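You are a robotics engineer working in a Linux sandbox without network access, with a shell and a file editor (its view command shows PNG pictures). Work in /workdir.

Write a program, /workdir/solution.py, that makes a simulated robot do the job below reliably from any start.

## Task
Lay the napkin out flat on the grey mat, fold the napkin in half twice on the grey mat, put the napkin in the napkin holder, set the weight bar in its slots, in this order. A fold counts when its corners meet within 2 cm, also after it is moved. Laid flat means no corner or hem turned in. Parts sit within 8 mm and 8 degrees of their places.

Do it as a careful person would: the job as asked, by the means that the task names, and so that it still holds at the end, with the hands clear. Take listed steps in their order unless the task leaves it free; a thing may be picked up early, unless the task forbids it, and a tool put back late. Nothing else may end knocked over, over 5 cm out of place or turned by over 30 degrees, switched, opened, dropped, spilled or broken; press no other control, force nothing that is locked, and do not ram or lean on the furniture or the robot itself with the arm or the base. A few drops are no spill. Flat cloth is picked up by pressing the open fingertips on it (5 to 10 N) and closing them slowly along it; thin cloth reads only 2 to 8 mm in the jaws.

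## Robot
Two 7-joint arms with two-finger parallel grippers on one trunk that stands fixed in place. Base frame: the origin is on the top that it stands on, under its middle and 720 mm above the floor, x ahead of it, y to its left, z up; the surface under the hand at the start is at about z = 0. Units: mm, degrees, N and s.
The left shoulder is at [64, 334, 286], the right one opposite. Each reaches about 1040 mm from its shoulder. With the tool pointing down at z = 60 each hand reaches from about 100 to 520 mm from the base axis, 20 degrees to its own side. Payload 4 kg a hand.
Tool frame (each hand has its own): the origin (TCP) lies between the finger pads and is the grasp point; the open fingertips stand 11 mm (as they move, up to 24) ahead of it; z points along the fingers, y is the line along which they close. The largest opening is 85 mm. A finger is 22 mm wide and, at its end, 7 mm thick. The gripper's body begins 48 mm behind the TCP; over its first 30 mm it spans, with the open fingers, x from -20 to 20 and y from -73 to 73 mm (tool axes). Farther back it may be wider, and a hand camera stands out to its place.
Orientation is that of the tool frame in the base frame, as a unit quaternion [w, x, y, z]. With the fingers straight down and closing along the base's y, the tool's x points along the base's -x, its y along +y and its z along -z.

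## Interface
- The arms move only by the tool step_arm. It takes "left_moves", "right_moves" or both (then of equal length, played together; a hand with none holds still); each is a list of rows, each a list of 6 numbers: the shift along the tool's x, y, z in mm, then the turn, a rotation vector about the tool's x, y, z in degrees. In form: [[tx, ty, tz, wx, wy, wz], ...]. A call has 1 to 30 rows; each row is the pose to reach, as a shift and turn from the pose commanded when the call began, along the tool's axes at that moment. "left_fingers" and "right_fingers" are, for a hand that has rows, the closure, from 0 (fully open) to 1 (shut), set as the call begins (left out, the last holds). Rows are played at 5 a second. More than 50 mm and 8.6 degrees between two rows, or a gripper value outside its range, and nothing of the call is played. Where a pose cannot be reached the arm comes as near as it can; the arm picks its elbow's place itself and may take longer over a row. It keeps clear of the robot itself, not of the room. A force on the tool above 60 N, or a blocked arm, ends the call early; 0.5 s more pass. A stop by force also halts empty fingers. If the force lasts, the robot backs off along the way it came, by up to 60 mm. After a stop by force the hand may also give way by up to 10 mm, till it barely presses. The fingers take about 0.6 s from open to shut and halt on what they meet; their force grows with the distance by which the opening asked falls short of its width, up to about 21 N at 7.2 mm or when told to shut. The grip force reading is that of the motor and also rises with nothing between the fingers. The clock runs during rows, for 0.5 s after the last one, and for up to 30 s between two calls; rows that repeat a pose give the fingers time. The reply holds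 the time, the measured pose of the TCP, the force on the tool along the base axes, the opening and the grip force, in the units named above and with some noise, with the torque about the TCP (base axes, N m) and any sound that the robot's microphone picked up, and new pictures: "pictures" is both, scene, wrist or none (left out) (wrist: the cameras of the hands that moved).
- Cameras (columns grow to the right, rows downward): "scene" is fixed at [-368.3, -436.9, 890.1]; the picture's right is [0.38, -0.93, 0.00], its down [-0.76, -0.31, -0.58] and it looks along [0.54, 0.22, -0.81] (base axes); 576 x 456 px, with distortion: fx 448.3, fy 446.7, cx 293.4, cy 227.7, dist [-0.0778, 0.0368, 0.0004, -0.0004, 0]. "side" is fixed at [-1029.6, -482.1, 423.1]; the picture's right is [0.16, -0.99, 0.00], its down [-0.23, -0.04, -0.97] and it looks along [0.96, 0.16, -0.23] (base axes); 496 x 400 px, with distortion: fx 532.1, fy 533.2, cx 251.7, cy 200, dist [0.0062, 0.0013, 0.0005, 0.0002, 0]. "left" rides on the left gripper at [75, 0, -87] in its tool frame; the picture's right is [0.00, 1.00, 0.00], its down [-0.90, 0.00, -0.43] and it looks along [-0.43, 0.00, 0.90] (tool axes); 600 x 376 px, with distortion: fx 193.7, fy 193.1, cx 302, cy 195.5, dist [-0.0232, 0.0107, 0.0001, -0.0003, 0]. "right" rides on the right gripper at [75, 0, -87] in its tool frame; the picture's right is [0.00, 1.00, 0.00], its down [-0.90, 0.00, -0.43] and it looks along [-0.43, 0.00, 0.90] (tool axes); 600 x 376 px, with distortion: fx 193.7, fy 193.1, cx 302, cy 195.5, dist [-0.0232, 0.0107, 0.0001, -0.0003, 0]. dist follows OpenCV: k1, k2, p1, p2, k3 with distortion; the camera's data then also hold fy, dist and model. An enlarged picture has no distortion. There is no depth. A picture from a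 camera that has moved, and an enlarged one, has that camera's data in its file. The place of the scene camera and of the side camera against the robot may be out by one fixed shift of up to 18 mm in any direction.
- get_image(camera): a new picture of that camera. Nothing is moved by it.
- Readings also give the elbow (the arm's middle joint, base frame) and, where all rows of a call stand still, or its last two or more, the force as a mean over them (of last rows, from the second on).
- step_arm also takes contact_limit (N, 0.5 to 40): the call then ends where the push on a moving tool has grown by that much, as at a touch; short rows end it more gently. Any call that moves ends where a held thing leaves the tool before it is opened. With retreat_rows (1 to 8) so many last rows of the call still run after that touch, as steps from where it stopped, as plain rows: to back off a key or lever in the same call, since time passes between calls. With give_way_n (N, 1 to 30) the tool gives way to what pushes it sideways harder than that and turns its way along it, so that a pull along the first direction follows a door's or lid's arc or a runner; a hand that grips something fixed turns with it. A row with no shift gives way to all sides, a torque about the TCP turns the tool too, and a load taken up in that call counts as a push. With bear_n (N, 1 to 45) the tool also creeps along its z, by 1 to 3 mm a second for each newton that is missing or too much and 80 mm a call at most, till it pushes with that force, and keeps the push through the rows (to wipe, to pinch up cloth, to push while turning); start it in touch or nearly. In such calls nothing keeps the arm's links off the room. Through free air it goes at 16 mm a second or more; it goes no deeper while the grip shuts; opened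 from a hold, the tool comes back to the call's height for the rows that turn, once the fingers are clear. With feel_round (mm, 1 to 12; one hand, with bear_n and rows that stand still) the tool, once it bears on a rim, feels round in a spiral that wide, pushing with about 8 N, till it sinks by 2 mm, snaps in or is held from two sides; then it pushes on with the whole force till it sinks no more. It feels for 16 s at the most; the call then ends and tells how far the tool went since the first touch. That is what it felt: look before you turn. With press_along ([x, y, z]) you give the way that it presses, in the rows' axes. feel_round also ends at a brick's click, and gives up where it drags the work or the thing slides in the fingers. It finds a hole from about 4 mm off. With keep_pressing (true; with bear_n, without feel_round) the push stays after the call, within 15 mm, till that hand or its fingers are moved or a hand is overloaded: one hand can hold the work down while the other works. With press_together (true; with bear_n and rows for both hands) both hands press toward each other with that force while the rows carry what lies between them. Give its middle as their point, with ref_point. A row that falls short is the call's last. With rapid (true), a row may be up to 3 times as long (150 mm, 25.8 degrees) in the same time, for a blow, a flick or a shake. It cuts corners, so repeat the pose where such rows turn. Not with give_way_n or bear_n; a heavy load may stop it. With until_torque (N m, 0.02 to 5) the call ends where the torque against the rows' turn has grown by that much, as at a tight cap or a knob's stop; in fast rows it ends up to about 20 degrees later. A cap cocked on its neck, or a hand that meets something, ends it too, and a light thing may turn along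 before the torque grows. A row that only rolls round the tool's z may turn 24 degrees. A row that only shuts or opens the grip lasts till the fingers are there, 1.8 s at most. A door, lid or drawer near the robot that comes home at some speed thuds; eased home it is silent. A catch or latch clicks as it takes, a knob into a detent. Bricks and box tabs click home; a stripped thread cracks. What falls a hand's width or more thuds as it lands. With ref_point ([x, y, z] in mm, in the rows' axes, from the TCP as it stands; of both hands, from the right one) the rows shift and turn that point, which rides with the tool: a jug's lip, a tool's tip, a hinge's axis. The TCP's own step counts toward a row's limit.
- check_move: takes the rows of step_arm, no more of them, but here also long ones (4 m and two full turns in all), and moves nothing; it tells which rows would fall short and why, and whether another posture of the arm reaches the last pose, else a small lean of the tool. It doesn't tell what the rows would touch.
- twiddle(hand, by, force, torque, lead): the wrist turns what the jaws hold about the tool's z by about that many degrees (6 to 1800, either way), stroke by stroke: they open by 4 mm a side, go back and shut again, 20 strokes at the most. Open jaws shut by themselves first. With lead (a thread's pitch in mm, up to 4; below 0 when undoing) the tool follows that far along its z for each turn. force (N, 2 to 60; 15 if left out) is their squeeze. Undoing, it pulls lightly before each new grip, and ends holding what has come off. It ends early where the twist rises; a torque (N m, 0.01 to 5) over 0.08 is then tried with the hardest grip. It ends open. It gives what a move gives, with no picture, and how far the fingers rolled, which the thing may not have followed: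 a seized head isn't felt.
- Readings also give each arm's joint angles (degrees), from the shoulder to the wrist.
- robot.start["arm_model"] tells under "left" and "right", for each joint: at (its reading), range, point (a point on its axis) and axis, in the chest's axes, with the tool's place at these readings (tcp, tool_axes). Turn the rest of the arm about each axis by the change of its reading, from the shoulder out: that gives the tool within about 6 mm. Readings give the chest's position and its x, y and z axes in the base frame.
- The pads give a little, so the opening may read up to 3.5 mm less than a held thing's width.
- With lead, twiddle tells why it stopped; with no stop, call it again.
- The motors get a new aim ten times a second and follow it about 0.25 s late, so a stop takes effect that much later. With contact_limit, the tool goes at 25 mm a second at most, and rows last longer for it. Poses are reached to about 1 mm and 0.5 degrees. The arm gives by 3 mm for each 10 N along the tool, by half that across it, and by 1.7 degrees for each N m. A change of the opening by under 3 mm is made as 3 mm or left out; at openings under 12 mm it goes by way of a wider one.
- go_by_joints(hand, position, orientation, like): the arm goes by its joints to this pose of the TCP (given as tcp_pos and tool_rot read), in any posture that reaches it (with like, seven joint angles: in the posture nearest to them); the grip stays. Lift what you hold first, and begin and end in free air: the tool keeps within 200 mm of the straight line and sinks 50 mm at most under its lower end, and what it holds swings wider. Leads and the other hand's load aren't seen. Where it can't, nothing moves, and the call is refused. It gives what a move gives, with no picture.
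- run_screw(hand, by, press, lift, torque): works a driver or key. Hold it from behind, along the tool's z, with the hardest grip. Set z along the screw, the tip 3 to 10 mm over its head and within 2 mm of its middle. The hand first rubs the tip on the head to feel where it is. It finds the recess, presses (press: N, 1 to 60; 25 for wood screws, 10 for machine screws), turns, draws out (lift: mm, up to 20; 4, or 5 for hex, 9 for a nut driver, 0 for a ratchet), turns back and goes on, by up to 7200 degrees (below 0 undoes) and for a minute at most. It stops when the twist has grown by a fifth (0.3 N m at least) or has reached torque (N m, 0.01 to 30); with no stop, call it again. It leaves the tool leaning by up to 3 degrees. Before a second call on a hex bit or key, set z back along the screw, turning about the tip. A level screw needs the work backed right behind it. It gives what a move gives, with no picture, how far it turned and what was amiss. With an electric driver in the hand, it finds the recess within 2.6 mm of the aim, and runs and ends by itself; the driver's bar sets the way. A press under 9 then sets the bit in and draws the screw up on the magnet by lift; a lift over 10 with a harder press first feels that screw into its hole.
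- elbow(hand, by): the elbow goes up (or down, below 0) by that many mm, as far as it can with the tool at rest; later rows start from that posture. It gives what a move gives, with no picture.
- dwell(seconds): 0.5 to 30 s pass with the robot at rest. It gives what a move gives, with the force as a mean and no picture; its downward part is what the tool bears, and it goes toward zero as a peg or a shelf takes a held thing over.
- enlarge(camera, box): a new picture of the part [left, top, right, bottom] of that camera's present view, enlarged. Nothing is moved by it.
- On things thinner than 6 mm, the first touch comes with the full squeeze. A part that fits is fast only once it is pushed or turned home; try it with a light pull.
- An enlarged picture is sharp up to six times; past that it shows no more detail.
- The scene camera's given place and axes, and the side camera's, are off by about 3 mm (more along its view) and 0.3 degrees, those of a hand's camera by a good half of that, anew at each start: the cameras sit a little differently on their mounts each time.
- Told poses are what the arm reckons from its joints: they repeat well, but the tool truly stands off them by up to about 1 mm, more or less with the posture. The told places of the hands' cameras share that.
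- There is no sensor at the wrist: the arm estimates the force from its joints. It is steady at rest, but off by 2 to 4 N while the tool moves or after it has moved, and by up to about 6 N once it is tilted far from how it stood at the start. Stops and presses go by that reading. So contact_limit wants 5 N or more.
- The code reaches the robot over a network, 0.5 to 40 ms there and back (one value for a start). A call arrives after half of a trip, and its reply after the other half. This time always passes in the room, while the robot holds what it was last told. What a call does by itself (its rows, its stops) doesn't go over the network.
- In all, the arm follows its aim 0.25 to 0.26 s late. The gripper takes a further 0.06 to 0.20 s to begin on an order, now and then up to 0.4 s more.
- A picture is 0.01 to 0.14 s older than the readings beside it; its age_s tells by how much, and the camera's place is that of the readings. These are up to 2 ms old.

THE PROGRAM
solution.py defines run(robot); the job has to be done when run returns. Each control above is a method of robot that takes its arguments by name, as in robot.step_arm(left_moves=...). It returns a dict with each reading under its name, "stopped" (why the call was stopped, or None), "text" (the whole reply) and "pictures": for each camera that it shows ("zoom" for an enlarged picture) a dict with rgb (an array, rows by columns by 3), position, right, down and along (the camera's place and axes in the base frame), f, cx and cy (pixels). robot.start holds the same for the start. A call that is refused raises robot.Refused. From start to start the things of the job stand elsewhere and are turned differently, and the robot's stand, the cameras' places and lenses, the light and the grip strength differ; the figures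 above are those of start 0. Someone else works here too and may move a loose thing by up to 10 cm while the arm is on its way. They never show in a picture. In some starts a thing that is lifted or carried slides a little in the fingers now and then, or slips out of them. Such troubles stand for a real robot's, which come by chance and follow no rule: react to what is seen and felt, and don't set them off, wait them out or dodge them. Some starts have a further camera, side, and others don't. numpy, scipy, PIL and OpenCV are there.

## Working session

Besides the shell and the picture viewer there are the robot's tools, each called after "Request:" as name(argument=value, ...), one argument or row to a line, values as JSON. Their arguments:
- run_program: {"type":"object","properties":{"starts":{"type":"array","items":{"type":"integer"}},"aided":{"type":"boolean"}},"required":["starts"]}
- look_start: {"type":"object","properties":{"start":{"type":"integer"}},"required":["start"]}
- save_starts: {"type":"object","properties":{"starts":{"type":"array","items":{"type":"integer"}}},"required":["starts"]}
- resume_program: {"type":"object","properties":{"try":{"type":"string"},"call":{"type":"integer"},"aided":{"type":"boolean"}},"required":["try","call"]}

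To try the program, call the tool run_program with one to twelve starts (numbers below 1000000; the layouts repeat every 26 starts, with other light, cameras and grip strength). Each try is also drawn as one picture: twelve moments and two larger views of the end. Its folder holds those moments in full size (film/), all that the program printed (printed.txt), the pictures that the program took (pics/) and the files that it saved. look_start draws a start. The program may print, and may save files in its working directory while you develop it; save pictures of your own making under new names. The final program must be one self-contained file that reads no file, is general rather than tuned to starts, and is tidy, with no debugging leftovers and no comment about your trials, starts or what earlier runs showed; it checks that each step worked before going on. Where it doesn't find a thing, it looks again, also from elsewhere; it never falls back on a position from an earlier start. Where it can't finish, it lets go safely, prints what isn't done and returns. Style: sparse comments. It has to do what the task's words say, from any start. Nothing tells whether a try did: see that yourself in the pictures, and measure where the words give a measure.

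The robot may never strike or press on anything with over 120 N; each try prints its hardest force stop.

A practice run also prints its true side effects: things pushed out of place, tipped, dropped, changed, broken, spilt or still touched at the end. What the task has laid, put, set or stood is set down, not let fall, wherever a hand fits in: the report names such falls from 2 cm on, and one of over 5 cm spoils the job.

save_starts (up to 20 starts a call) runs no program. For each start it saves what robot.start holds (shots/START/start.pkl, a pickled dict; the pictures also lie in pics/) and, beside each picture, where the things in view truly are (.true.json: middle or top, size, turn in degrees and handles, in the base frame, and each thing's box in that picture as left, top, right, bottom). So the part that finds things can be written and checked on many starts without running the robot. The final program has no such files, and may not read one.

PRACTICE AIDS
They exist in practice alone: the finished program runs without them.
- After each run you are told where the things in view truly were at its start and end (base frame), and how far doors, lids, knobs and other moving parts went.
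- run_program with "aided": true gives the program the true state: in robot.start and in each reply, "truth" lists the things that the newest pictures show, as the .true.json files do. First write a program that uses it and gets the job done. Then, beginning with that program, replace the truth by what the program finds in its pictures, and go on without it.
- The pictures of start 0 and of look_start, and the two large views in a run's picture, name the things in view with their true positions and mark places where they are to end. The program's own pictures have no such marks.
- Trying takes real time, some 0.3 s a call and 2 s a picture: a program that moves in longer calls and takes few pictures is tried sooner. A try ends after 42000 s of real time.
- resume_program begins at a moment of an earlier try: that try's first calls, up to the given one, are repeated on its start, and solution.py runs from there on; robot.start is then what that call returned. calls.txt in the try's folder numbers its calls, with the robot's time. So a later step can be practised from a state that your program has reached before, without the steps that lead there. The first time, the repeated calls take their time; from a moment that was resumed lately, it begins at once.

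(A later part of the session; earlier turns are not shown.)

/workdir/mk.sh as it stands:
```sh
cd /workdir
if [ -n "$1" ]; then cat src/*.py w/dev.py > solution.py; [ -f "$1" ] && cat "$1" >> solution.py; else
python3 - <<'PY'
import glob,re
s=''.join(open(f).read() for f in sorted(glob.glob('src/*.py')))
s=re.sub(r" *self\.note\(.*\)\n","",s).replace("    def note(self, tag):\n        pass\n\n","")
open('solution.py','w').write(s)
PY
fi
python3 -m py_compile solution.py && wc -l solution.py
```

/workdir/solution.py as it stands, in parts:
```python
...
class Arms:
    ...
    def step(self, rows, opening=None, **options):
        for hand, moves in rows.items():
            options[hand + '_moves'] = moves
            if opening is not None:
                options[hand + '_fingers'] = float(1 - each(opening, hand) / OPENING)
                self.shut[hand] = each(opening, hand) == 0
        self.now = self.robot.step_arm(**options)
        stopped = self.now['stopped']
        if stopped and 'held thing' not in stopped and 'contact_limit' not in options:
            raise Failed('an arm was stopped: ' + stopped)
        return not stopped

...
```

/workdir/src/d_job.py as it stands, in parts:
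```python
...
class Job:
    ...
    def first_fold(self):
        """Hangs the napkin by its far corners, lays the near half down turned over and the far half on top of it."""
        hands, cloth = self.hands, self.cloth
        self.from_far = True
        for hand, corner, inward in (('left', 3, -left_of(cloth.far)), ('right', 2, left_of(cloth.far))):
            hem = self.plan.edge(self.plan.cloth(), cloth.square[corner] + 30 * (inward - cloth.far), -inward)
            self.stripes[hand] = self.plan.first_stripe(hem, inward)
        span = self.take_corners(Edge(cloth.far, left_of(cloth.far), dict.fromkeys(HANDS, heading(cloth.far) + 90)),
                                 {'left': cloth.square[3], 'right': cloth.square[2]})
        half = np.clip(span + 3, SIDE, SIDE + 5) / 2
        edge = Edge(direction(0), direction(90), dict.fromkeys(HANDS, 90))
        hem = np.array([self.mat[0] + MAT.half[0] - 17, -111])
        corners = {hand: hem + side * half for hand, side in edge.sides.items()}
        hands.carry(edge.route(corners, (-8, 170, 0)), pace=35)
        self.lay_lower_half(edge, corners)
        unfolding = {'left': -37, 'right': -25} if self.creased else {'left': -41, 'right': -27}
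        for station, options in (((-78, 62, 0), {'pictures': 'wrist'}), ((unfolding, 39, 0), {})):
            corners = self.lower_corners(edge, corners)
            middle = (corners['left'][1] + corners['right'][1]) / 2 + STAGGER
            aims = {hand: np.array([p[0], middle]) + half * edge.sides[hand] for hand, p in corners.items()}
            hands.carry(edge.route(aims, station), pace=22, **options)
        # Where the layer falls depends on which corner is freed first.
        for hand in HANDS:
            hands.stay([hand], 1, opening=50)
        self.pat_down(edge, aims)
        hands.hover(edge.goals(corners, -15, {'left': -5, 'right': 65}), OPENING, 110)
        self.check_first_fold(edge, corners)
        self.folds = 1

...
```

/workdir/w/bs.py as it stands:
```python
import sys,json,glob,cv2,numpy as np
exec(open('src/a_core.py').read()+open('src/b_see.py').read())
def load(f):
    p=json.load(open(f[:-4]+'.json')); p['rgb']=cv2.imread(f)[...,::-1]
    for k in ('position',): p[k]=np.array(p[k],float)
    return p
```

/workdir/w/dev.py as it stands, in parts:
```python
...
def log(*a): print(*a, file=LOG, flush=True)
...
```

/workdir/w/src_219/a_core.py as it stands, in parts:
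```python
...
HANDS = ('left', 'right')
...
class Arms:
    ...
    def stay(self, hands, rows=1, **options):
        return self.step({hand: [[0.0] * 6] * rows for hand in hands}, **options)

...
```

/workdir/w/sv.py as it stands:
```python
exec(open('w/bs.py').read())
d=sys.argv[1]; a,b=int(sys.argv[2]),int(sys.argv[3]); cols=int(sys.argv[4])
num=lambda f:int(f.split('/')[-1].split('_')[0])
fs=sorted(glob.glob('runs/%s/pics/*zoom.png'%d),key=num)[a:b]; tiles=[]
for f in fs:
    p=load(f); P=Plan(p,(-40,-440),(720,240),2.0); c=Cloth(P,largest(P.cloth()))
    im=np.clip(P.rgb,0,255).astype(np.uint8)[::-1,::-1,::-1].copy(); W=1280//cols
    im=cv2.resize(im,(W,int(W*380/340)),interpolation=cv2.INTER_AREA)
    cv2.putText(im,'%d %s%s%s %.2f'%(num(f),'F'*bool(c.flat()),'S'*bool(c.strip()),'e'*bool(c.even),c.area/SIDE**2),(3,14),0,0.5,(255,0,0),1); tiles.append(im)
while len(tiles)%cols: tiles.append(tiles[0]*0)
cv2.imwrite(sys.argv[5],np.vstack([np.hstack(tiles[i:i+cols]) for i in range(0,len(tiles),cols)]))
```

Request:
run_program(
  starts=[210,217,218,219,220,221,222,223,224,225,226,227],
  aided=true,
)

```text
start 210: the program ran to its end; ended at 411 s after 210 calls; force stops 0; side effects: none; picture: runs/224_start210/film.png
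truly, at the start (base frame, mm): napkin middle [209.0, -63.0, 10.0], its own corners [[65.0, 79.0, 1.0], [72.0, -196.0, 1.0], [211.0, -198.0, 12.0], [352.0, 112.0, 24.0]], 56% lying open; grey mat top [182.0, -180.0, 0.0], turned -90.0 degrees; napkin holder top [100.0, -580.0, 4.0], turned -90.0 degrees; weight bar middle [273.0, -563.0, 17.0], turned -83.0 degrees; napkin holder middle [100.0, -580.0, 21.0], turned -90.0 degrees
truly, at the end (base frame, mm): napkin middle [101.0, -579.0, 9.0], its own corners [[186.0, -665.0, 5.0], [186.0, -665.0, 11.0], [177.0, -672.0, 11.0], [190.0, -672.0, 5.0]], 25% lying open; grey mat top [182.0, -180.0, 0.0], turned -90.0 degrees; napkin holder top [100.0, -580.0, 4.0], turned -90.0 degrees; weight bar middle [100.0, -581.0, 35.0], turned -90.0 degrees; napkin holder middle [100.0, -580.0, 21.0], turned -90.0 degrees

start 217: the program ran to its end; ended at 626 s after 320 calls; force stops 0; side effects: none; picture: runs/224_start217/film.png
truly, at the start (base frame, mm): napkin middle [263.0, -126.0, 12.0], its own corners [[169.0, 49.0, 1.0], [106.0, -214.0, 1.0], [229.0, -245.0, 19.0], [394.0, 11.0, 32.0]], 51% lying open; grey mat top [182.0, -180.0, 0.0], turned -90.0 degrees; napkin holder top [100.0, -580.0, 4.0], turned -90.0 degrees; weight bar middle [274.0, -534.0, 17.0], turned -89.0 degrees; napkin holder middle [100.0, -580.0, 21.0], turned -90.0 degrees
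truly, at the end (base frame, mm): napkin middle [99.0, -581.0, 8.0], its own corners [[188.0, -670.0, 5.0], [178.0, -669.0, 10.0], [189.0, -671.0, 11.0], [191.0, -679.0, 5.0]], 27% lying open; grey mat top [182.0, -180.0, 0.0], turned -90.0 degrees; napkin holder top [100.0, -580.0, 4.0], turned -90.0 degrees; weight bar middle [99.0, -581.0, 35.0], turned 90.0 degrees; napkin holder middle [100.0, -580.0, 21.0], turned -90.0 degrees

start 218: the program ran to its end; ended at 429 s after 211 calls; force stops 0; side effects: none; picture: runs/224_start218/film.png
truly, at the start (base frame, mm): napkin middle [213.0, -107.0, 10.0], its own corners [[58.0, 20.0, 1.0], [100.0, -248.0, 1.0], [217.0, -226.0, 25.0], [264.0, 46.0, 2.0]], 54% lying open; grey mat top [182.0, -180.0, 0.0], turned -90.0 degrees; napkin holder top [100.0, -580.0, 4.0], turned -90.0 degrees; weight bar middle [275.0, -670.0, 17.0], turned 80.0 degrees; napkin holder middle [100.0, -580.0, 21.0], turned -90.0 degrees
truly, at the end (base frame, mm): napkin middle [102.0, -582.0, 8.0], its own corners [[190.0, -668.0, 5.0], [184.0, -674.0, 9.0], [190.0, -676.0, 9.0], [193.0, -679.0, 5.0]], 26% lying open; grey mat top [182.0, -180.0, 0.0], turned -90.0 degrees; napkin holder top [100.0, -580.0, 4.0], turned -90.0 degrees; weight bar middle [100.0, -582.0, 35.0], turned 90.0 degrees; napkin holder middle [100.0, -580.0, 21.0], turned -90.0 degrees

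start 219: the program ran to its end; ended at 345 s after 172 calls; force stops 0; side effects: none; picture: runs/224_start219/film.png
truly, at the start (base frame, mm): napkin middle [199.0, -152.0, 10.0], its own corners [[139.0, 38.0, 1.0], [30.0, -213.0, 1.0], [144.0, -271.0, 18.0], [402.0, -52.0, 21.0]], 54% lying open; grey mat top [182.0, -180.0, 0.0], turned -90.0 degrees; napkin holder top [100.0, -580.0, 4.0], turned -90.0 degrees; weight bar middle [298.0, -572.0, 17.0], turned -77.0 degrees; napkin holder middle [100.0, -580.0, 21.0], turned -90.0 degrees
truly, at the end (base frame, mm): napkin middle [98.0, -581.0, 8.0], its own corners [[185.0, -672.0, 5.0], [181.0, -670.0, 9.0], [185.0, -676.0, 9.0], [186.0, -681.0, 5.0]], 26% lying open; grey mat top [182.0, -180.0, 0.0], turned -90.0 degrees; napkin holder top [100.0, -580.0, 4.0], turned -90.0 degrees; weight bar middle [100.0, -580.0, 35.0], turned -90.0 degrees; napkin holder middle [100.0, -580.0, 21.0], turned -90.0 degrees

start 220: the program ran to its end; ended at 379 s after 185 calls; force stops 0; side effects: none; picture: runs/224_start220/film.png
truly, at the start (base frame, mm): napkin middle [193.0, -150.0, 11.0], its own corners [[129.0, 37.0, 1.0], [25.0, -216.0, 1.0], [153.0, -303.0, 2.0], [294.0, -48.0, 3.0]], 53% lying open; grey mat top [182.0, -180.0, 0.0], turned -90.0 degrees; napkin holder top [100.0, -580.0, 4.0], turned -90.0 degrees; weight bar middle [278.0, -510.0, 17.0], turned 93.0 degrees; napkin holder middle [100.0, -580.0, 21.0], turned -90.0 degrees
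truly, at the end (base frame, mm): napkin middle [103.0, -578.0, 8.0], its own corners [[195.0, -665.0, 5.0], [191.0, -659.0, 12.0], [204.0, -656.0, 12.0], [206.0, -662.0, 5.0]], 27% lying open; grey mat top [182.0, -180.0, 0.0], turned -90.0 degrees; napkin holder top [100.0, -580.0, 4.0], turned -90.0 degrees; weight bar middle [101.0, -581.0, 35.0], turned 90.0 degrees; napkin holder middle [100.0, -580.0, 21.0], turned -90.0 degrees

start 221: the program ran to its end; ended at 357 s after 177 calls; force stops 0; side effects: none; picture: runs/224_start221/film.png
truly, at the start (base frame, mm): napkin middle [233.0, -118.0, 10.0], its own corners [[52.0, -37.0, 1.0], [171.0, -284.0, 1.0], [328.0, -260.0, 4.0], [222.0, 45.0, 1.0]], 53% lying open; napkin holder top [100.0, -580.0, 4.0], turned -90.0 degrees; weight bar middle [298.0, -532.0, 17.0], turned -82.0 degrees; napkin holder middle [100.0, -580.0, 21.0], turned -90.0 degrees
truly, at the end (base frame, mm): napkin middle [97.0, -581.0, 8.0], its own corners [[184.0, -667.0, 5.0], [179.0, -672.0, 9.0], [194.0, -675.0, 9.0], [183.0, -674.0, 6.0]], 26% lying open; grey mat top [182.0, -180.0, 0.0], turned -90.0 degrees; napkin holder top [100.0, -580.0, 4.0], turned -90.0 degrees; weight bar middle [100.0, -580.0, 35.0], turned -90.0 degrees; napkin holder middle [100.0, -580.0, 21.0], turned -90.0 degrees

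start 222: the program ran to its end; ended at 403 s after 207 calls; force stops 0; side effects: none; picture: runs/224_start222/film.png
truly, at the start (base frame, mm): napkin middle [218.0, -121.0, 11.0], its own corners [[155.0, 64.0, 1.0], [55.0, -190.0, 1.0], [170.0, -231.0, 19.0], [315.0, -20.0, 4.0]], 52% lying open; grey mat top [182.0, -180.0, 0.0], turned -90.0 degrees; napkin holder top [100.0, -580.0, 4.0], turned -90.0 degrees; weight bar middle [280.0, -570.0, 17.0], turned -98.0 degrees; napkin holder middle [100.0, -580.0, 21.0], turned -90.0 degrees
truly, at the end (base frame, mm): napkin middle [96.0, -581.0, 8.0], its own corners [[183.0, -673.0, 6.0], [169.0, -674.0, 10.0], [182.0, -670.0, 11.0], [178.0, -684.0, 6.0]], 27% lying open; grey mat top [182.0, -180.0, 0.0], turned -90.0 degrees; napkin holder top [100.0, -580.0, 4.0], turned -90.0 degrees; weight bar middle [101.0, -578.0, 35.0], turned -90.0 degrees; napkin holder middle [100.0, -580.0, 21.0], turned -90.0 degrees

start 223: the program ran to its end; ended at 342 s after 171 calls; force stops 0; side effects: none; picture: runs/224_start223/film.png
truly, at the start (base frame, mm): napkin middle [253.0, -35.0, 11.0], its own corners [[91.0, 86.0, 1.0], [154.0, -182.0, 1.0], [311.0, -185.0, 3.0], [283.0, 127.0, 2.0]], 54% lying open; grey mat top [182.0, -180.0, 0.0], turned -90.0 degrees; napkin holder top [100.0, -580.0, 4.0], turned -90.0 degrees; weight bar middle [294.0, -616.0, 17.0], turned -77.0 degrees; napkin holder middle [100.0, -580.0, 21.0], turned -90.0 degrees
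truly, at the end (base frame, mm): napkin middle [101.0, -579.0, 8.0], its own corners [[190.0, -666.0, 5.0], [185.0, -669.0, 10.0], [193.0, -668.0, 9.0], [191.0, -675.0, 5.0]], 26% lying open; grey mat top [182.0, -180.0, 0.0], turned -90.0 degrees; napkin holder top [100.0, -580.0, 4.0], turned -90.0 degrees; weight bar middle [100.0, -583.0, 35.0], turned -90.0 degrees; napkin holder middle [100.0, -580.0, 21.0], turned -90.0 degrees

start 224: the program ran to its end; ended at 356 s after 176 calls; force stops 0; side effects: none; picture: runs/224_start224/film.png
truly, at the start (base frame, mm): napkin middle [270.0, -94.0, 10.0], its own corners [[187.0, 85.0, 1.0], [112.0, -180.0, 1.0], [231.0, -221.0, 9.0], [381.0, 42.0, 1.0]], 54% lying open; grey mat top [182.0, -180.0, 0.0], turned -90.0 degrees; napkin holder top [100.0, -580.0, 4.0], turned -90.0 degrees; weight bar middle [282.0, -525.0, 17.0], turned 96.0 degrees; napkin holder middle [100.0, -580.0, 21.0], turned -90.0 degrees
truly, at the end (base frame, mm): napkin middle [97.0, -580.0, 9.0], its own corners [[190.0, -665.0, 5.0], [182.0, -663.0, 10.0], [193.0, -665.0, 10.0], [191.0, -672.0, 5.0]], 25% lying open; grey mat top [182.0, -180.0, 0.0], turned -90.0 degrees; napkin holder top [100.0, -580.0, 4.0], turned -90.0 degrees; weight bar middle [100.0, -581.0, 35.0], turned 90.0 degrees; napkin holder middle [100.0, -580.0, 21.0], turned -90.0 degrees

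start 225: the program ran to its end; ended at 387 s after 199 calls; force stops 0; side effects: none; picture: runs/224_start225/film.png
truly, at the start (base frame, mm): napkin middle [255.0, -62.0, 9.0], its own corners [[172.0, 120.0, 8.0], [97.0, -141.0, 1.0], [232.0, -210.0, 8.0], [345.0, 53.0, 9.0]], 54% lying open; grey mat top [182.0, -180.0, 0.0], turned -90.0 degrees; napkin holder top [100.0, -580.0, 4.0], turned -90.0 degrees; weight bar middle [300.0, -514.0, 17.0], turned -86.0 degrees
truly, at the end (base frame, mm): napkin middle [98.0, -573.0, 8.0], its own corners [[196.0, -648.0, 5.0], [192.0, -655.0, 8.0], [197.0, -657.0, 7.0], [199.0, -659.0, 5.0]], 26% lying open; grey mat top [182.0, -180.0, 0.0], turned -90.0 degrees; napkin holder top [100.0, -580.0, 4.0], turned -90.0 degrees; weight bar middle [99.0, -581.0, 35.0], turned -90.0 degrees; napkin holder middle [100.0, -580.0, 21.0], turned -90.0 degrees

start 226: the program ran to its end; ended at 401 s after 196 calls; force stops 0; side effects: none; picture: runs/224_start226/film.png
truly, at the start (base frame, mm): napkin middle [263.0, -122.0, 10.0], its own corners [[116.0, 21.0, 1.0], [142.0, -254.0, 1.0], [280.0, -261.0, 6.0], [336.0, 53.0, 28.0]], 55% lying open; grey mat top [182.0, -180.0, 0.0], turned -90.0 degrees; napkin holder top [100.0, -580.0, 4.0], turned -90.0 degrees; weight bar middle [272.0, -606.0, 17.0], turned -97.0 degrees; napkin holder middle [100.0, -580.0, 21.0], turned -90.0 degrees
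truly, at the end (base frame, mm): napkin middle [100.0, -579.0, 8.0], its own corners [[195.0, -664.0, 5.0], [185.0, -662.0, 10.0], [193.0, -664.0, 11.0], [196.0, -671.0, 5.0]], 25% lying open; grey mat top [182.0, -180.0, 0.0], turned -90.0 degrees; napkin holder top [100.0, -580.0, 4.0], turned -90.0 degrees; weight bar middle [100.0, -580.0, 35.0], turned -90.0 degrees; napkin holder middle [100.0, -580.0, 21.0], turned -90.0 degrees

start 227: the program ran to its end; ended at 361 s after 176 calls; force stops 0; side effects: none; picture: runs/224_start227/film.png
truly, at the start (base frame, mm): napkin middle [184.0, -84.0, 11.0], its own corners [[92.0, 95.0, 5.0], [24.0, -170.0, 1.0], [146.0, -222.0, 12.0], [303.0, 55.0, 9.0]], 53% lying open; grey mat top [182.0, -180.0, 0.0], turned -90.0 degrees; napkin holder top [100.0, -580.0, 4.0], turned -90.0 degrees; weight bar middle [279.0, -460.0, 17.0], turned 82.0 degrees; napkin holder middle [100.0, -580.0, 21.0], turned -90.0 degrees
truly, at the end (base frame, mm): napkin middle [101.0, -577.0, 8.0], its own corners [[194.0, -662.0, 5.0], [186.0, -660.0, 11.0], [199.0, -658.0, 11.0], [203.0, -664.0, 5.0]], 26% lying open; grey mat top [182.0, -180.0, 0.0], turned -90.0 degrees; napkin holder top [100.0, -580.0, 4.0], turned -90.0 degrees; weight bar middle [100.0, -581.0, 35.0], turned 90.0 degrees; napkin holder middle [100.0, -580.0, 21.0], turned -90.0 degrees
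```

```bash
cd /workdir && for d in runs/224_start*; do echo -n "${d: -3}: "; grep -h "X lay\|LETGO\|TRUE folds 1\|X weak\|X far\|X near\|X draw" $d/log.txt | sed 's/TRUE folds 1.*d03/d03/; s/spread [0-9.]*//; s/  */ /g' | tr '\n' ';' | cut -c1-700; echo; done
```

```text
210:  X draw; X near; X lay 9s [[13,-6],[16,2]]; d03 8 d12 9 [[410,73,2],[413,-299,3],[421,-296,1],[416,78,1]]; LETGO the weight bar is not in the fingers; LETGO the fingers are empty;

217:  LETGO the fingers are empty; LETGO the weight bar is not in the fingers; X draw; X near; X lay 8s [[13,-5],[11,-1]]; d03 8 d12 9 [[410,73,3],[409,-302,2],[417,-297,1],[417,77,1]]; LETGO the fingers are empty; LETGO the fingers are empty; LETGO the fingers are empty; LETGO the weight bar had fallen over; LETGO the fingers are empty;

218:  X draw; X near; X lay 9s [[6,-3],[10,0]]; d03 11 d12 13 [[403,74,3],[408,-299,5],[419,-293,1],[412,80,1]]; LETGO the fingers are empty; LETGO the fingers are empty; LETGO the fingers are empty; LETGO the fingers are empty;

219:  X draw; X near; X lay 8s [[10,-7],[10,-4]]; d03 8 d12 10 [[405,70,3],[407,-303,3],[415,-298,1],[412,73,1]];

220:  LETGO the fingers are empty; X draw; X near; X lay 9s [[12,0],[11,0]]; d03 5 d12 14 [[406,77,1],[405,-299,4],[415,-290,2],[407,82,1]];

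221:  X draw; X near; X weak l; X lay 8s [[7,-6],[5,0]]; d03 7 d12 13 [[406,73,2],[403,-301,4],[414,-295,1],[412,76,2]];

222:  LETGO the fingers are empty; X draw; X near; X lay 8s [[6,1],[11,3]]; d03 10 d12 10 [[405,79,4],[410,-296,4],[419,-293,1],[415,78,1]];

223:  X draw; X near; X lay 9s [[9,0],[14,0]]; d03 10 d12 12 [[409,76,3],[414,-298,4],[424,-292,1],[417,81,1]];

224:  X draw; X near; X lay 8s [[7,-2],[10,-2]]; d03 8 d12 13 [[394,77,2],[405,-301,4],[416,-294,1],[400,82,1]];

225:  LETGO the weight bar is not in the fingers; X draw; X near; X lay 8s [[12,-5],[13,-3]]; d03 10 d12 10 [[410,73,4],[408,-303,3],[416,-298,1],[419,75,1]];

226:  X draw; X near; X lay 27s [[6,-3],[13,2]]; d03 8 d12 13 [[400,75,2],[407,-299,4],[417,-292,1],[406,80,1]]; LETGO the weight bar is not in the fingers;

227:  X draw; X near; X lay 8s [[12,-4],[14,2]]; d03 6 d12 12 [[411,77,2],[411,-300,3],[420,-292,2],[416,80,1]];
```

```bash
cd /workdir && sed -i 's/MAT.half\[0\] - 17, -111/MAT.half[0] - 20, -111/' src/d_job.py && sh mk.sh && grep -c "note" solution.py
```

```text
1261 solution.py
0
```

Request:
run_program(
  starts=[228,229,230,231,232,233,234,235,236,237,238,239],
)

```text
start 228: the program ran to its end; ended at 489 s after 253 calls; force stops 0; side effects: none; picture: runs/225_start228/film.png
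truly, at the start (base frame, mm): napkin middle [206.0, -129.0, 11.0], its own corners [[112.0, 58.0, 1.0], [46.0, -214.0, 1.0], [200.0, -282.0, 4.0], [368.0, 8.0, 4.0]], 58% lying open; grey mat top [182.0, -180.0, 0.0], turned -90.0 degrees; napkin holder top [100.0, -580.0, 4.0], turned -90.0 degrees; weight bar middle [277.0, -476.0, 17.0], turned -90.0 degrees; napkin holder middle [100.0, -580.0, 21.0], turned -90.0 degrees
truly, at the end (base frame, mm): napkin middle [102.0, -578.0, 9.0], its own corners [[195.0, -668.0, 5.0], [185.0, -664.0, 9.0], [194.0, -664.0, 8.0], [194.0, -668.0, 6.0]], 26% lying open; grey mat top [182.0, -180.0, 0.0], turned -90.0 degrees; napkin holder top [100.0, -580.0, 4.0], turned -90.0 degrees; weight bar middle [100.0, -580.0, 35.0], turned 90.0 degrees; napkin holder middle [100.0, -580.0, 21.0], turned -90.0 degrees

start 229: the program ran to its end; ended at 348 s after 168 calls; force stops 0; side effects: none; picture: runs/225_start229/film.png
truly, at the start (base frame, mm): napkin middle [215.0, -169.0, 11.0], its own corners [[146.0, 22.0, 1.0], [54.0, -237.0, 1.0], [178.0, -331.0, 14.0], [307.0, -50.0, 4.0]], 51% lying open; grey mat top [182.0, -180.0, 0.0], turned -90.0 degrees; napkin holder top [100.0, -580.0, 4.0], turned -90.0 degrees; weight bar middle [275.0, -540.0, 17.0], turned -88.0 degrees; napkin holder middle [100.0, -580.0, 21.0], turned -90.0 degrees
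truly, at the end (base frame, mm): napkin middle [88.0, -578.0, 8.0], its own corners [[168.0, -672.0, 5.0], [166.0, -673.0, 8.0], [176.0, -676.0, 8.0], [168.0, -680.0, 6.0]], 26% lying open; grey mat top [182.0, -180.0, 0.0], turned -90.0 degrees; napkin holder top [100.0, -580.0, 4.0], turned -90.0 degrees; weight bar middle [101.0, -581.0, 35.0], turned -90.0 degrees; napkin holder middle [100.0, -580.0, 21.0], turned -90.0 degrees

start 230: the program ran to its end; ended at 377 s after 192 calls; force stops 0; side effects: none; picture: runs/225_start230/film.png
truly, at the start (base frame, mm): napkin middle [252.0, -140.0, 12.0], its own corners [[91.0, -24.0, 1.0], [150.0, -290.0, 1.0], [294.0, -282.0, 10.0], [325.0, 57.0, 27.0]], 52% lying open; grey mat top [182.0, -180.0, 0.0], turned -90.0 degrees; napkin holder top [100.0, -580.0, 4.0], turned -90.0 degrees; weight bar middle [291.0, -479.0, 17.0], turned -89.0 degrees
truly, at the end (base frame, mm): napkin middle [98.0, -581.0, 8.0], its own corners [[190.0, -669.0, 5.0], [184.0, -664.0, 9.0], [190.0, -669.0, 9.0], [192.0, -675.0, 5.0]], 26% lying open; grey mat top [182.0, -180.0, 0.0], turned -90.0 degrees; napkin holder top [100.0, -580.0, 4.0], turned -90.0 degrees; weight bar middle [100.0, -579.0, 35.0], turned -90.0 degrees; napkin holder middle [100.0, -580.0, 21.0], turned -90.0 degrees

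start 231: the program ran to its end; ended at 365 s after 181 calls; force stops 0; side effects: none; picture: runs/225_start231/film.png
truly, at the start (base frame, mm): napkin middle [185.0, -159.0, 10.0], its own corners [[74.0, 9.0, 1.0], [41.0, -262.0, 1.0], [164.0, -279.0, 13.0], [278.0, -26.0, 2.0]], 54% lying open; grey mat top [182.0, -180.0, 0.0], turned -90.0 degrees; napkin holder top [100.0, -580.0, 4.0], turned -90.0 degrees; weight bar middle [272.0, -549.0, 17.0], turned -89.0 degrees; napkin holder middle [100.0, -580.0, 21.0], turned -90.0 degrees
truly, at the end (base frame, mm): napkin middle [102.0, -582.0, 8.0], its own corners [[187.0, -671.0, 5.0], [181.0, -670.0, 10.0], [197.0, -670.0, 11.0], [200.0, -673.0, 5.0]], 27% lying open; grey mat top [182.0, -180.0, 0.0], turned -90.0 degrees; napkin holder top [100.0, -580.0, 4.0], turned -90.0 degrees; weight bar middle [99.0, -581.0, 35.0], turned -90.0 degrees; napkin holder middle [100.0, -580.0, 21.0], turned -90.0 degrees

start 232: the program ran to its end; ended at 390 s after 191 calls; force stops 0; side effects: none; picture: runs/225_start232/film.png
truly, at the start (base frame, mm): napkin middle [266.0, -130.0, 12.0], its own corners [[101.0, -7.0, 1.0], [161.0, -273.0, 1.0], [314.0, -282.0, 11.0], [296.0, -13.0, 34.0]], 52% lying open; grey mat top [182.0, -180.0, 0.0], turned -90.0 degrees; napkin holder top [100.0, -580.0, 4.0], turned -90.0 degrees; weight bar middle [294.0, -608.0, 17.0], turned -114.0 degrees; napkin holder middle [100.0, -580.0, 21.0], turned -90.0 degrees
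truly, at the end (base frame, mm): napkin middle [99.0, -580.0, 8.0], its own corners [[192.0, -670.0, 5.0], [180.0, -667.0, 11.0], [188.0, -668.0, 11.0], [191.0, -674.0, 5.0]], 26% lying open; grey mat top [182.0, -180.0, 0.0], turned -90.0 degrees; napkin holder top [100.0, -580.0, 4.0], turned -90.0 degrees; weight bar middle [100.0, -581.0, 35.0], turned -90.0 degrees; napkin holder middle [100.0, -580.0, 21.0], turned -90.0 degrees

start 233: the program ran to its end; ended at 297 s after 169 calls; force stops 0; side effects: none; picture: runs/225_start233/film.png
truly, at the start (base frame, mm): napkin middle [247.0, -68.0, 10.0], its own corners [[165.0, 106.0, 1.0], [92.0, -159.0, 2.0], [211.0, -177.0, 2.0], [344.0, 56.0, 4.0]], 53% lying open; grey mat top [182.0, -180.0, 0.0], turned -90.0 degrees; napkin holder top [100.0, -580.0, 4.0], turned -90.0 degrees; weight bar middle [290.0, -459.0, 17.0], turned -103.0 degrees; napkin holder middle [100.0, -580.0, 21.0], turned -90.0 degrees
truly, at the end (base frame, mm): napkin middle [293.0, -125.0, 2.0], its own corners [[396.0, 55.0, 2.0], [364.0, -319.0, 1.0], [366.0, -317.0, 1.0], [402.0, 59.0, 1.0]], 52% lying open; grey mat top [182.0, -180.0, 0.0], turned -90.0 degrees; napkin holder top [100.0, -580.0, 4.0], turned -90.0 degrees; weight bar middle [600.0, -570.0, 17.0], turned 90.0 degrees; napkin holder middle [100.0, -580.0, 21.0], turned -90.0 degrees
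Not done: fold it again; put it in the holder; set the weight bar in its slots
Troubles: an arm could not reach its place

start 234: the program ran to its end; ended at 440 s after 242 calls; force stops 0; side effects: none; picture: runs/225_start234/film.png
truly, at the start (base frame, mm): napkin middle [184.0, -89.0, 10.0], its own corners [[99.0, 96.0, 8.0], [20.0, -163.0, 1.0], [156.0, -241.0, 4.0], [326.0, 29.0, 2.0]], 57% lying open; grey mat top [182.0, -180.0, 0.0], turned -90.0 degrees; napkin holder top [100.0, -580.0, 4.0], turned -90.0 degrees; weight bar middle [299.0, -519.0, 17.0], turned -112.0 degrees
truly, at the end (base frame, mm): napkin middle [97.0, -584.0, 8.0], its own corners [[187.0, -673.0, 5.0], [179.0, -668.0, 11.0], [186.0, -673.0, 12.0], [188.0, -681.0, 5.0]], 26% lying open; grey mat top [182.0, -180.0, 0.0], turned -90.0 degrees; napkin holder top [100.0, -580.0, 4.0], turned -90.0 degrees; weight bar middle [100.0, -582.0, 35.0], turned -90.0 degrees; napkin holder middle [100.0, -580.0, 21.0], turned -90.0 degrees

start 235: the program ran to its end; ended at 415 s after 216 calls; force stops 0; side effects: none; picture: runs/225_start235/film.png
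truly, at the start (base frame, mm): napkin middle [239.0, -159.0, 11.0], its own corners [[129.0, 10.0, 8.0], [87.0, -256.0, 1.0], [210.0, -273.0, 13.0], [341.0, -21.0, 1.0]], 53% lying open; grey mat top [182.0, -180.0, 0.0], turned -90.0 degrees; napkin holder top [100.0, -580.0, 4.0], turned -90.0 degrees; weight bar middle [267.0, -630.0, 17.0], turned 90.0 degrees; napkin holder middle [100.0, -580.0, 21.0], turned -90.0 degrees
truly, at the end (base frame, mm): napkin middle [95.0, -583.0, 8.0], its own corners [[187.0, -672.0, 5.0], [176.0, -668.0, 10.0], [186.0, -672.0, 11.0], [188.0, -681.0, 5.0]], 26% lying open; grey mat top [182.0, -180.0, 0.0], turned -90.0 degrees; napkin holder top [100.0, -580.0, 4.0], turned -90.0 degrees; weight bar middle [100.0, -579.0, 35.0], turned 90.0 degrees; napkin holder middle [100.0, -580.0, 21.0], turned -90.0 degrees

start 236: the program ran to its end; ended at 360 s after 174 calls; force stops 0; side effects: none; picture: runs/225_start236/film.png
truly, at the start (base frame, mm): napkin middle [209.0, -63.0, 10.0], its own corners [[65.0, 79.0, 1.0], [72.0, -196.0, 1.0], [211.0, -198.0, 12.0], [352.0, 112.0, 24.0]], 56% lying open; grey mat top [182.0, -180.0, 0.0], turned -90.0 degrees; napkin holder top [100.0, -580.0, 4.0], turned -90.0 degrees; weight bar middle [273.0, -563.0, 17.0], turned -83.0 degrees; napkin holder middle [100.0, -580.0, 21.0], turned -90.0 degrees
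truly, at the end (base frame, mm): napkin middle [104.0, -575.0, 10.0], its own corners [[192.0, -665.0, 5.0], [191.0, -653.0, 11.0], [199.0, -661.0, 10.0], [194.0, -668.0, 5.0]], 25% lying open; grey mat top [182.0, -180.0, 0.0], turned -90.0 degrees; napkin holder top [100.0, -580.0, 4.0], turned -90.0 degrees; weight bar middle [99.0, -581.0, 35.0], turned -90.0 degrees; napkin holder middle [100.0, -580.0, 21.0], turned -90.0 degrees

start 237: the program ran to its end; ended at 346 s after 165 calls; force stops 0; side effects: none; picture: runs/225_start237/film.png
truly, at the start (base frame, mm): napkin middle [221.0, -142.0, 11.0], its own corners [[81.0, -4.0, 1.0], [103.0, -277.0, 1.0], [221.0, -274.0, 2.0], [278.0, 8.0, 2.0]], 53% lying open; grey mat top [182.0, -180.0, 0.0], turned -90.0 degrees; napkin holder top [100.0, -580.0, 4.0], turned -90.0 degrees; weight bar middle [293.0, -529.0, 17.0], turned -82.0 degrees; napkin holder middle [100.0, -580.0, 21.0], turned -90.0 degrees
truly, at the end (base frame, mm): napkin middle [96.0, -582.0, 8.0], its own corners [[182.0, -674.0, 5.0], [176.0, -672.0, 11.0], [184.0, -674.0, 11.0], [184.0, -684.0, 5.0]], 26% lying open; grey mat top [182.0, -180.0, 0.0], turned -90.0 degrees; napkin holder top [100.0, -580.0, 4.0], turned -90.0 degrees; weight bar middle [100.0, -580.0, 35.0], turned -90.0 degrees; napkin holder middle [100.0, -580.0, 21.0], turned -90.0 degrees

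start 238: the program ran to its end; ended at 389 s after 189 calls; force stops 0; side effects: none; picture: runs/225_start238/film.png
truly, at the start (base frame, mm): napkin middle [215.0, -120.0, 10.0], its own corners [[74.0, 35.0, 1.0], [73.0, -244.0, 1.0], [212.0, -250.0, 13.0], [299.0, 17.0, 2.0]], 57% lying open; grey mat top [182.0, -180.0, 0.0], turned -90.0 degrees; napkin holder top [100.0, -580.0, 4.0], turned -90.0 degrees; weight bar middle [283.0, -641.0, 17.0], turned 79.0 degrees; napkin holder middle [100.0, -580.0, 21.0], turned -90.0 degrees
truly, at the end (base frame, mm): napkin middle [101.0, -579.0, 8.0], its own corners [[191.0, -668.0, 5.0], [184.0, -665.0, 12.0], [193.0, -663.0, 12.0], [192.0, -675.0, 5.0]], 26% lying open; grey mat top [182.0, -180.0, 0.0], turned -90.0 degrees; napkin holder top [100.0, -580.0, 4.0], turned -90.0 degrees; weight bar middle [99.0, -582.0, 35.0], turned 90.0 degrees; napkin holder middle [100.0, -580.0, 21.0], turned -90.0 degrees

start 239: the program ran to its end; ended at 452 s after 213 calls; force stops 0; side effects: none; picture: runs/225_start239/film.png
truly, at the start (base frame, mm): napkin middle [235.0, -65.0, 12.0], its own corners [[85.0, 71.0, 14.0], [97.0, -201.0, 1.0], [256.0, -192.0, 2.0], [367.0, 108.0, 3.0]], 56% lying open; grey mat top [182.0, -130.0, 0.0], turned -90.0 degrees; napkin holder top [100.0, -530.0, 4.0], turned -90.0 degrees; weight bar middle [296.0, -474.0, 17.0], turned -77.0 degrees
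truly, at the end (base frame, mm): napkin middle [100.0, -528.0, 8.0], its own corners [[187.0, -614.0, 5.0], [182.0, -616.0, 9.0], [201.0, -612.0, 10.0], [198.0, -616.0, 5.0]], 26% lying open; grey mat top [182.0, -130.0, 0.0], turned -90.0 degrees; napkin holder top [100.0, -530.0, 4.0], turned -90.0 degrees; weight bar middle [100.0, -532.0, 35.0], turned 90.0 degrees; napkin holder middle [100.0, -530.0, 21.0], turned -90.0 degrees
```

```bash
cd /workdir && cp solution.py w/final_225.py; ls runs/225_start233/pics/*.png | sed 's|.*/||; s/.png//' | tr '\n' ' '; echo; sed -n 84,116p runs/225_start233/calls.txt | sed 's/step_arm//' | tr '\n' ';'; python3 w/sv.py 225_start233 0 10 5 w/m0.png
```

```text
000_left 000_right 000_scene 000_side 005_zoom 006_right 008_right 012_right 024_zoom 025_left 025_right 037_zoom 038_left 038_right 056_zoom 057_left 057_right 068_zoom 069_left 069_right 080_zoom 081_left 081_right 093_left 093_right 098_left 098_right 103_left 103_right 105_left 105_right 117_left 117_right 122_zoom 124_left 124_right 151_zoom 153_left 153_right 173_right 
84 183.1 s ;85 184.4 s ;86 187.2 s ;87 188.2 s ;88 189.2 s ;89 190.1 s ;90 191.2 s ;91 192.2 s ;92 193.0 s ;93 196.2 s go_by_joints;94 198.9 s go_by_joints;95 198.9 s enlarge;96 200.9 s ;97 203.2 s ;98 204.2 s ;99 205.8 s ;100 206.8 s ;101 207.7 s ;102 208.8 s ;103 211.1 s ;104 213.0 s ;105 214.3 s ;106 216.2 s ;107 217.1 s ;108 218.3 s ;109 219.5 s ;110 222.8 s ;111 224.9 s ;112 226.0 s ;113 228.8 s ;114 230.0 s ;115 231.2 s ;116 233.5 s ;
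```

View /workdir/w/m0.png

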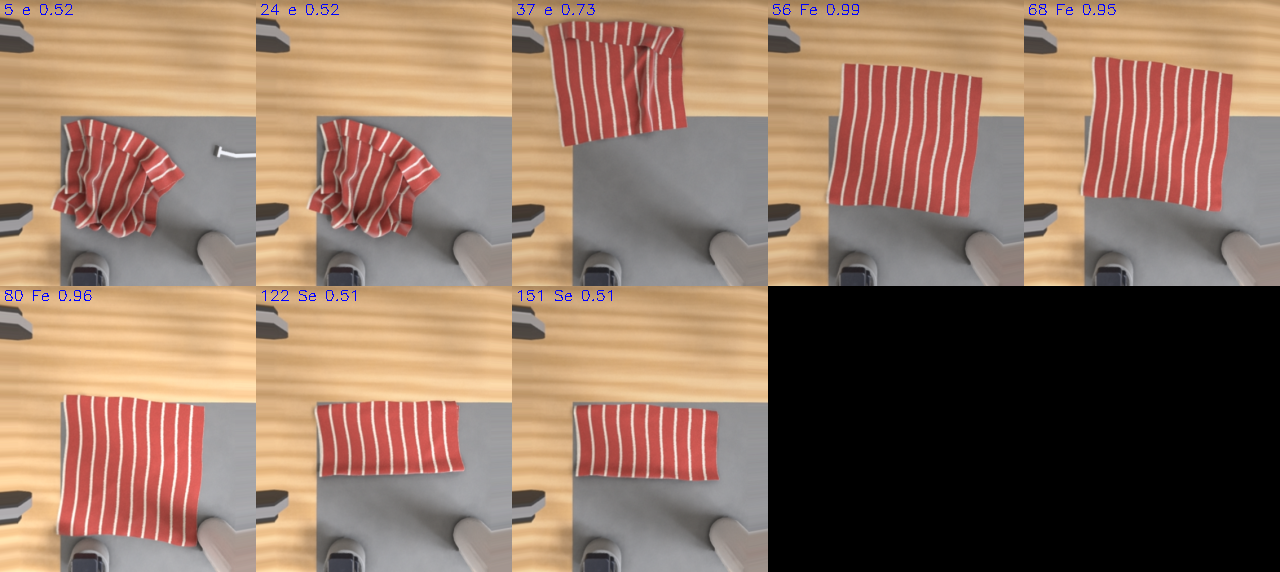

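```bash
cd /workdir && sed -n 116,150p runs/225_start233/calls.txt | sed 's/step_arm//' | tr '\n' ';'; cat > w/e27.py <<'EOF'

_init = Job.__init__
def init(self, robot):
    _init(self, robot); self.parked = self.from_far = True; self.folds = 1
    self.mat = np.array([182., -180]); self.stripes = {'left': 43., 'right': 35.}
    self.hands.stay(HANDS, pictures='wrist')
Job.__init__ = init
def stop(self): self.done = True
Job.set_bar = stop
NOTES = (); ELB = True
_b = brief
def brief(r, tag=''):
    _b(r, tag); log('      J', *[np.round(r[h + '_joint angles']).astype(int).tolist() for h in HANDS])
EOF
sh mk.sh w/e27.py
```

```text
116 233.5 s ;117 238.2 s go_by_joints;118 238.9 s ;119 239.6 s go_by_joints;120 242.4 s go_by_joints;121 242.5 s enlarge;122 245.2 s ;123 248.4 s ;124 249.3 s ;125 250.3 s ;126 251.2 s ;127 252.1 s ;128 253.2 s ;129 254.8 s ;130 256.6 s ;131 258.0 s ;132 259.8 s ;133 260.8 s ;134 261.6 s ;135 262.8 s ;136 266.1 s ;137 268.2 s ;138 269.6 s ;139 270.9 s ;140 273.0 s ;141 274.2 s ;142 276.2 s ;143 276.9 s ;144 277.6 s ;145 278.4 s ;146 280.1 s ;147 281.1 s ;148 281.8 s ;149 282.5 s ;150 283.2 s ;1516 solution.py
```

Request:
resume_program(
  try="225_start233",
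  call=94,
  aided=true,
)

```text
start 233: the program ran to its end; ended at 296 s after 91 calls; force stops 0; side effects: none; picture: runs/226_start233/film.png
truly, at the start (base frame, mm): napkin middle [247.0, -68.0, 10.0], its own corners [[165.0, 106.0, 1.0], [92.0, -159.0, 2.0], [211.0, -177.0, 2.0], [344.0, 56.0, 4.0]], 53% lying open; grey mat top [182.0, -180.0, 0.0], turned -90.0 degrees; napkin holder top [100.0, -580.0, 4.0], turned -90.0 degrees; weight bar middle [290.0, -459.0, 17.0], turned -103.0 degrees; napkin holder middle [100.0, -580.0, 21.0], turned -90.0 degrees
truly, at the end (base frame, mm): napkin middle [293.0, -124.0, 2.0], its own corners [[396.0, 56.0, 2.0], [365.0, -316.0, 1.0], [366.0, -316.0, 1.0], [402.0, 60.0, 1.0]], 52% lying open; grey mat top [182.0, -180.0, 0.0], turned -90.0 degrees; napkin holder top [100.0, -580.0, 4.0], turned -90.0 degrees; weight bar middle [600.0, -570.0, 17.0], turned 90.0 degrees; napkin holder middle [100.0, -580.0, 21.0], turned -90.0 degrees
Not done: fold it again; put it in the holder; set the weight bar in its slots
Troubles: an arm could not reach its place
```

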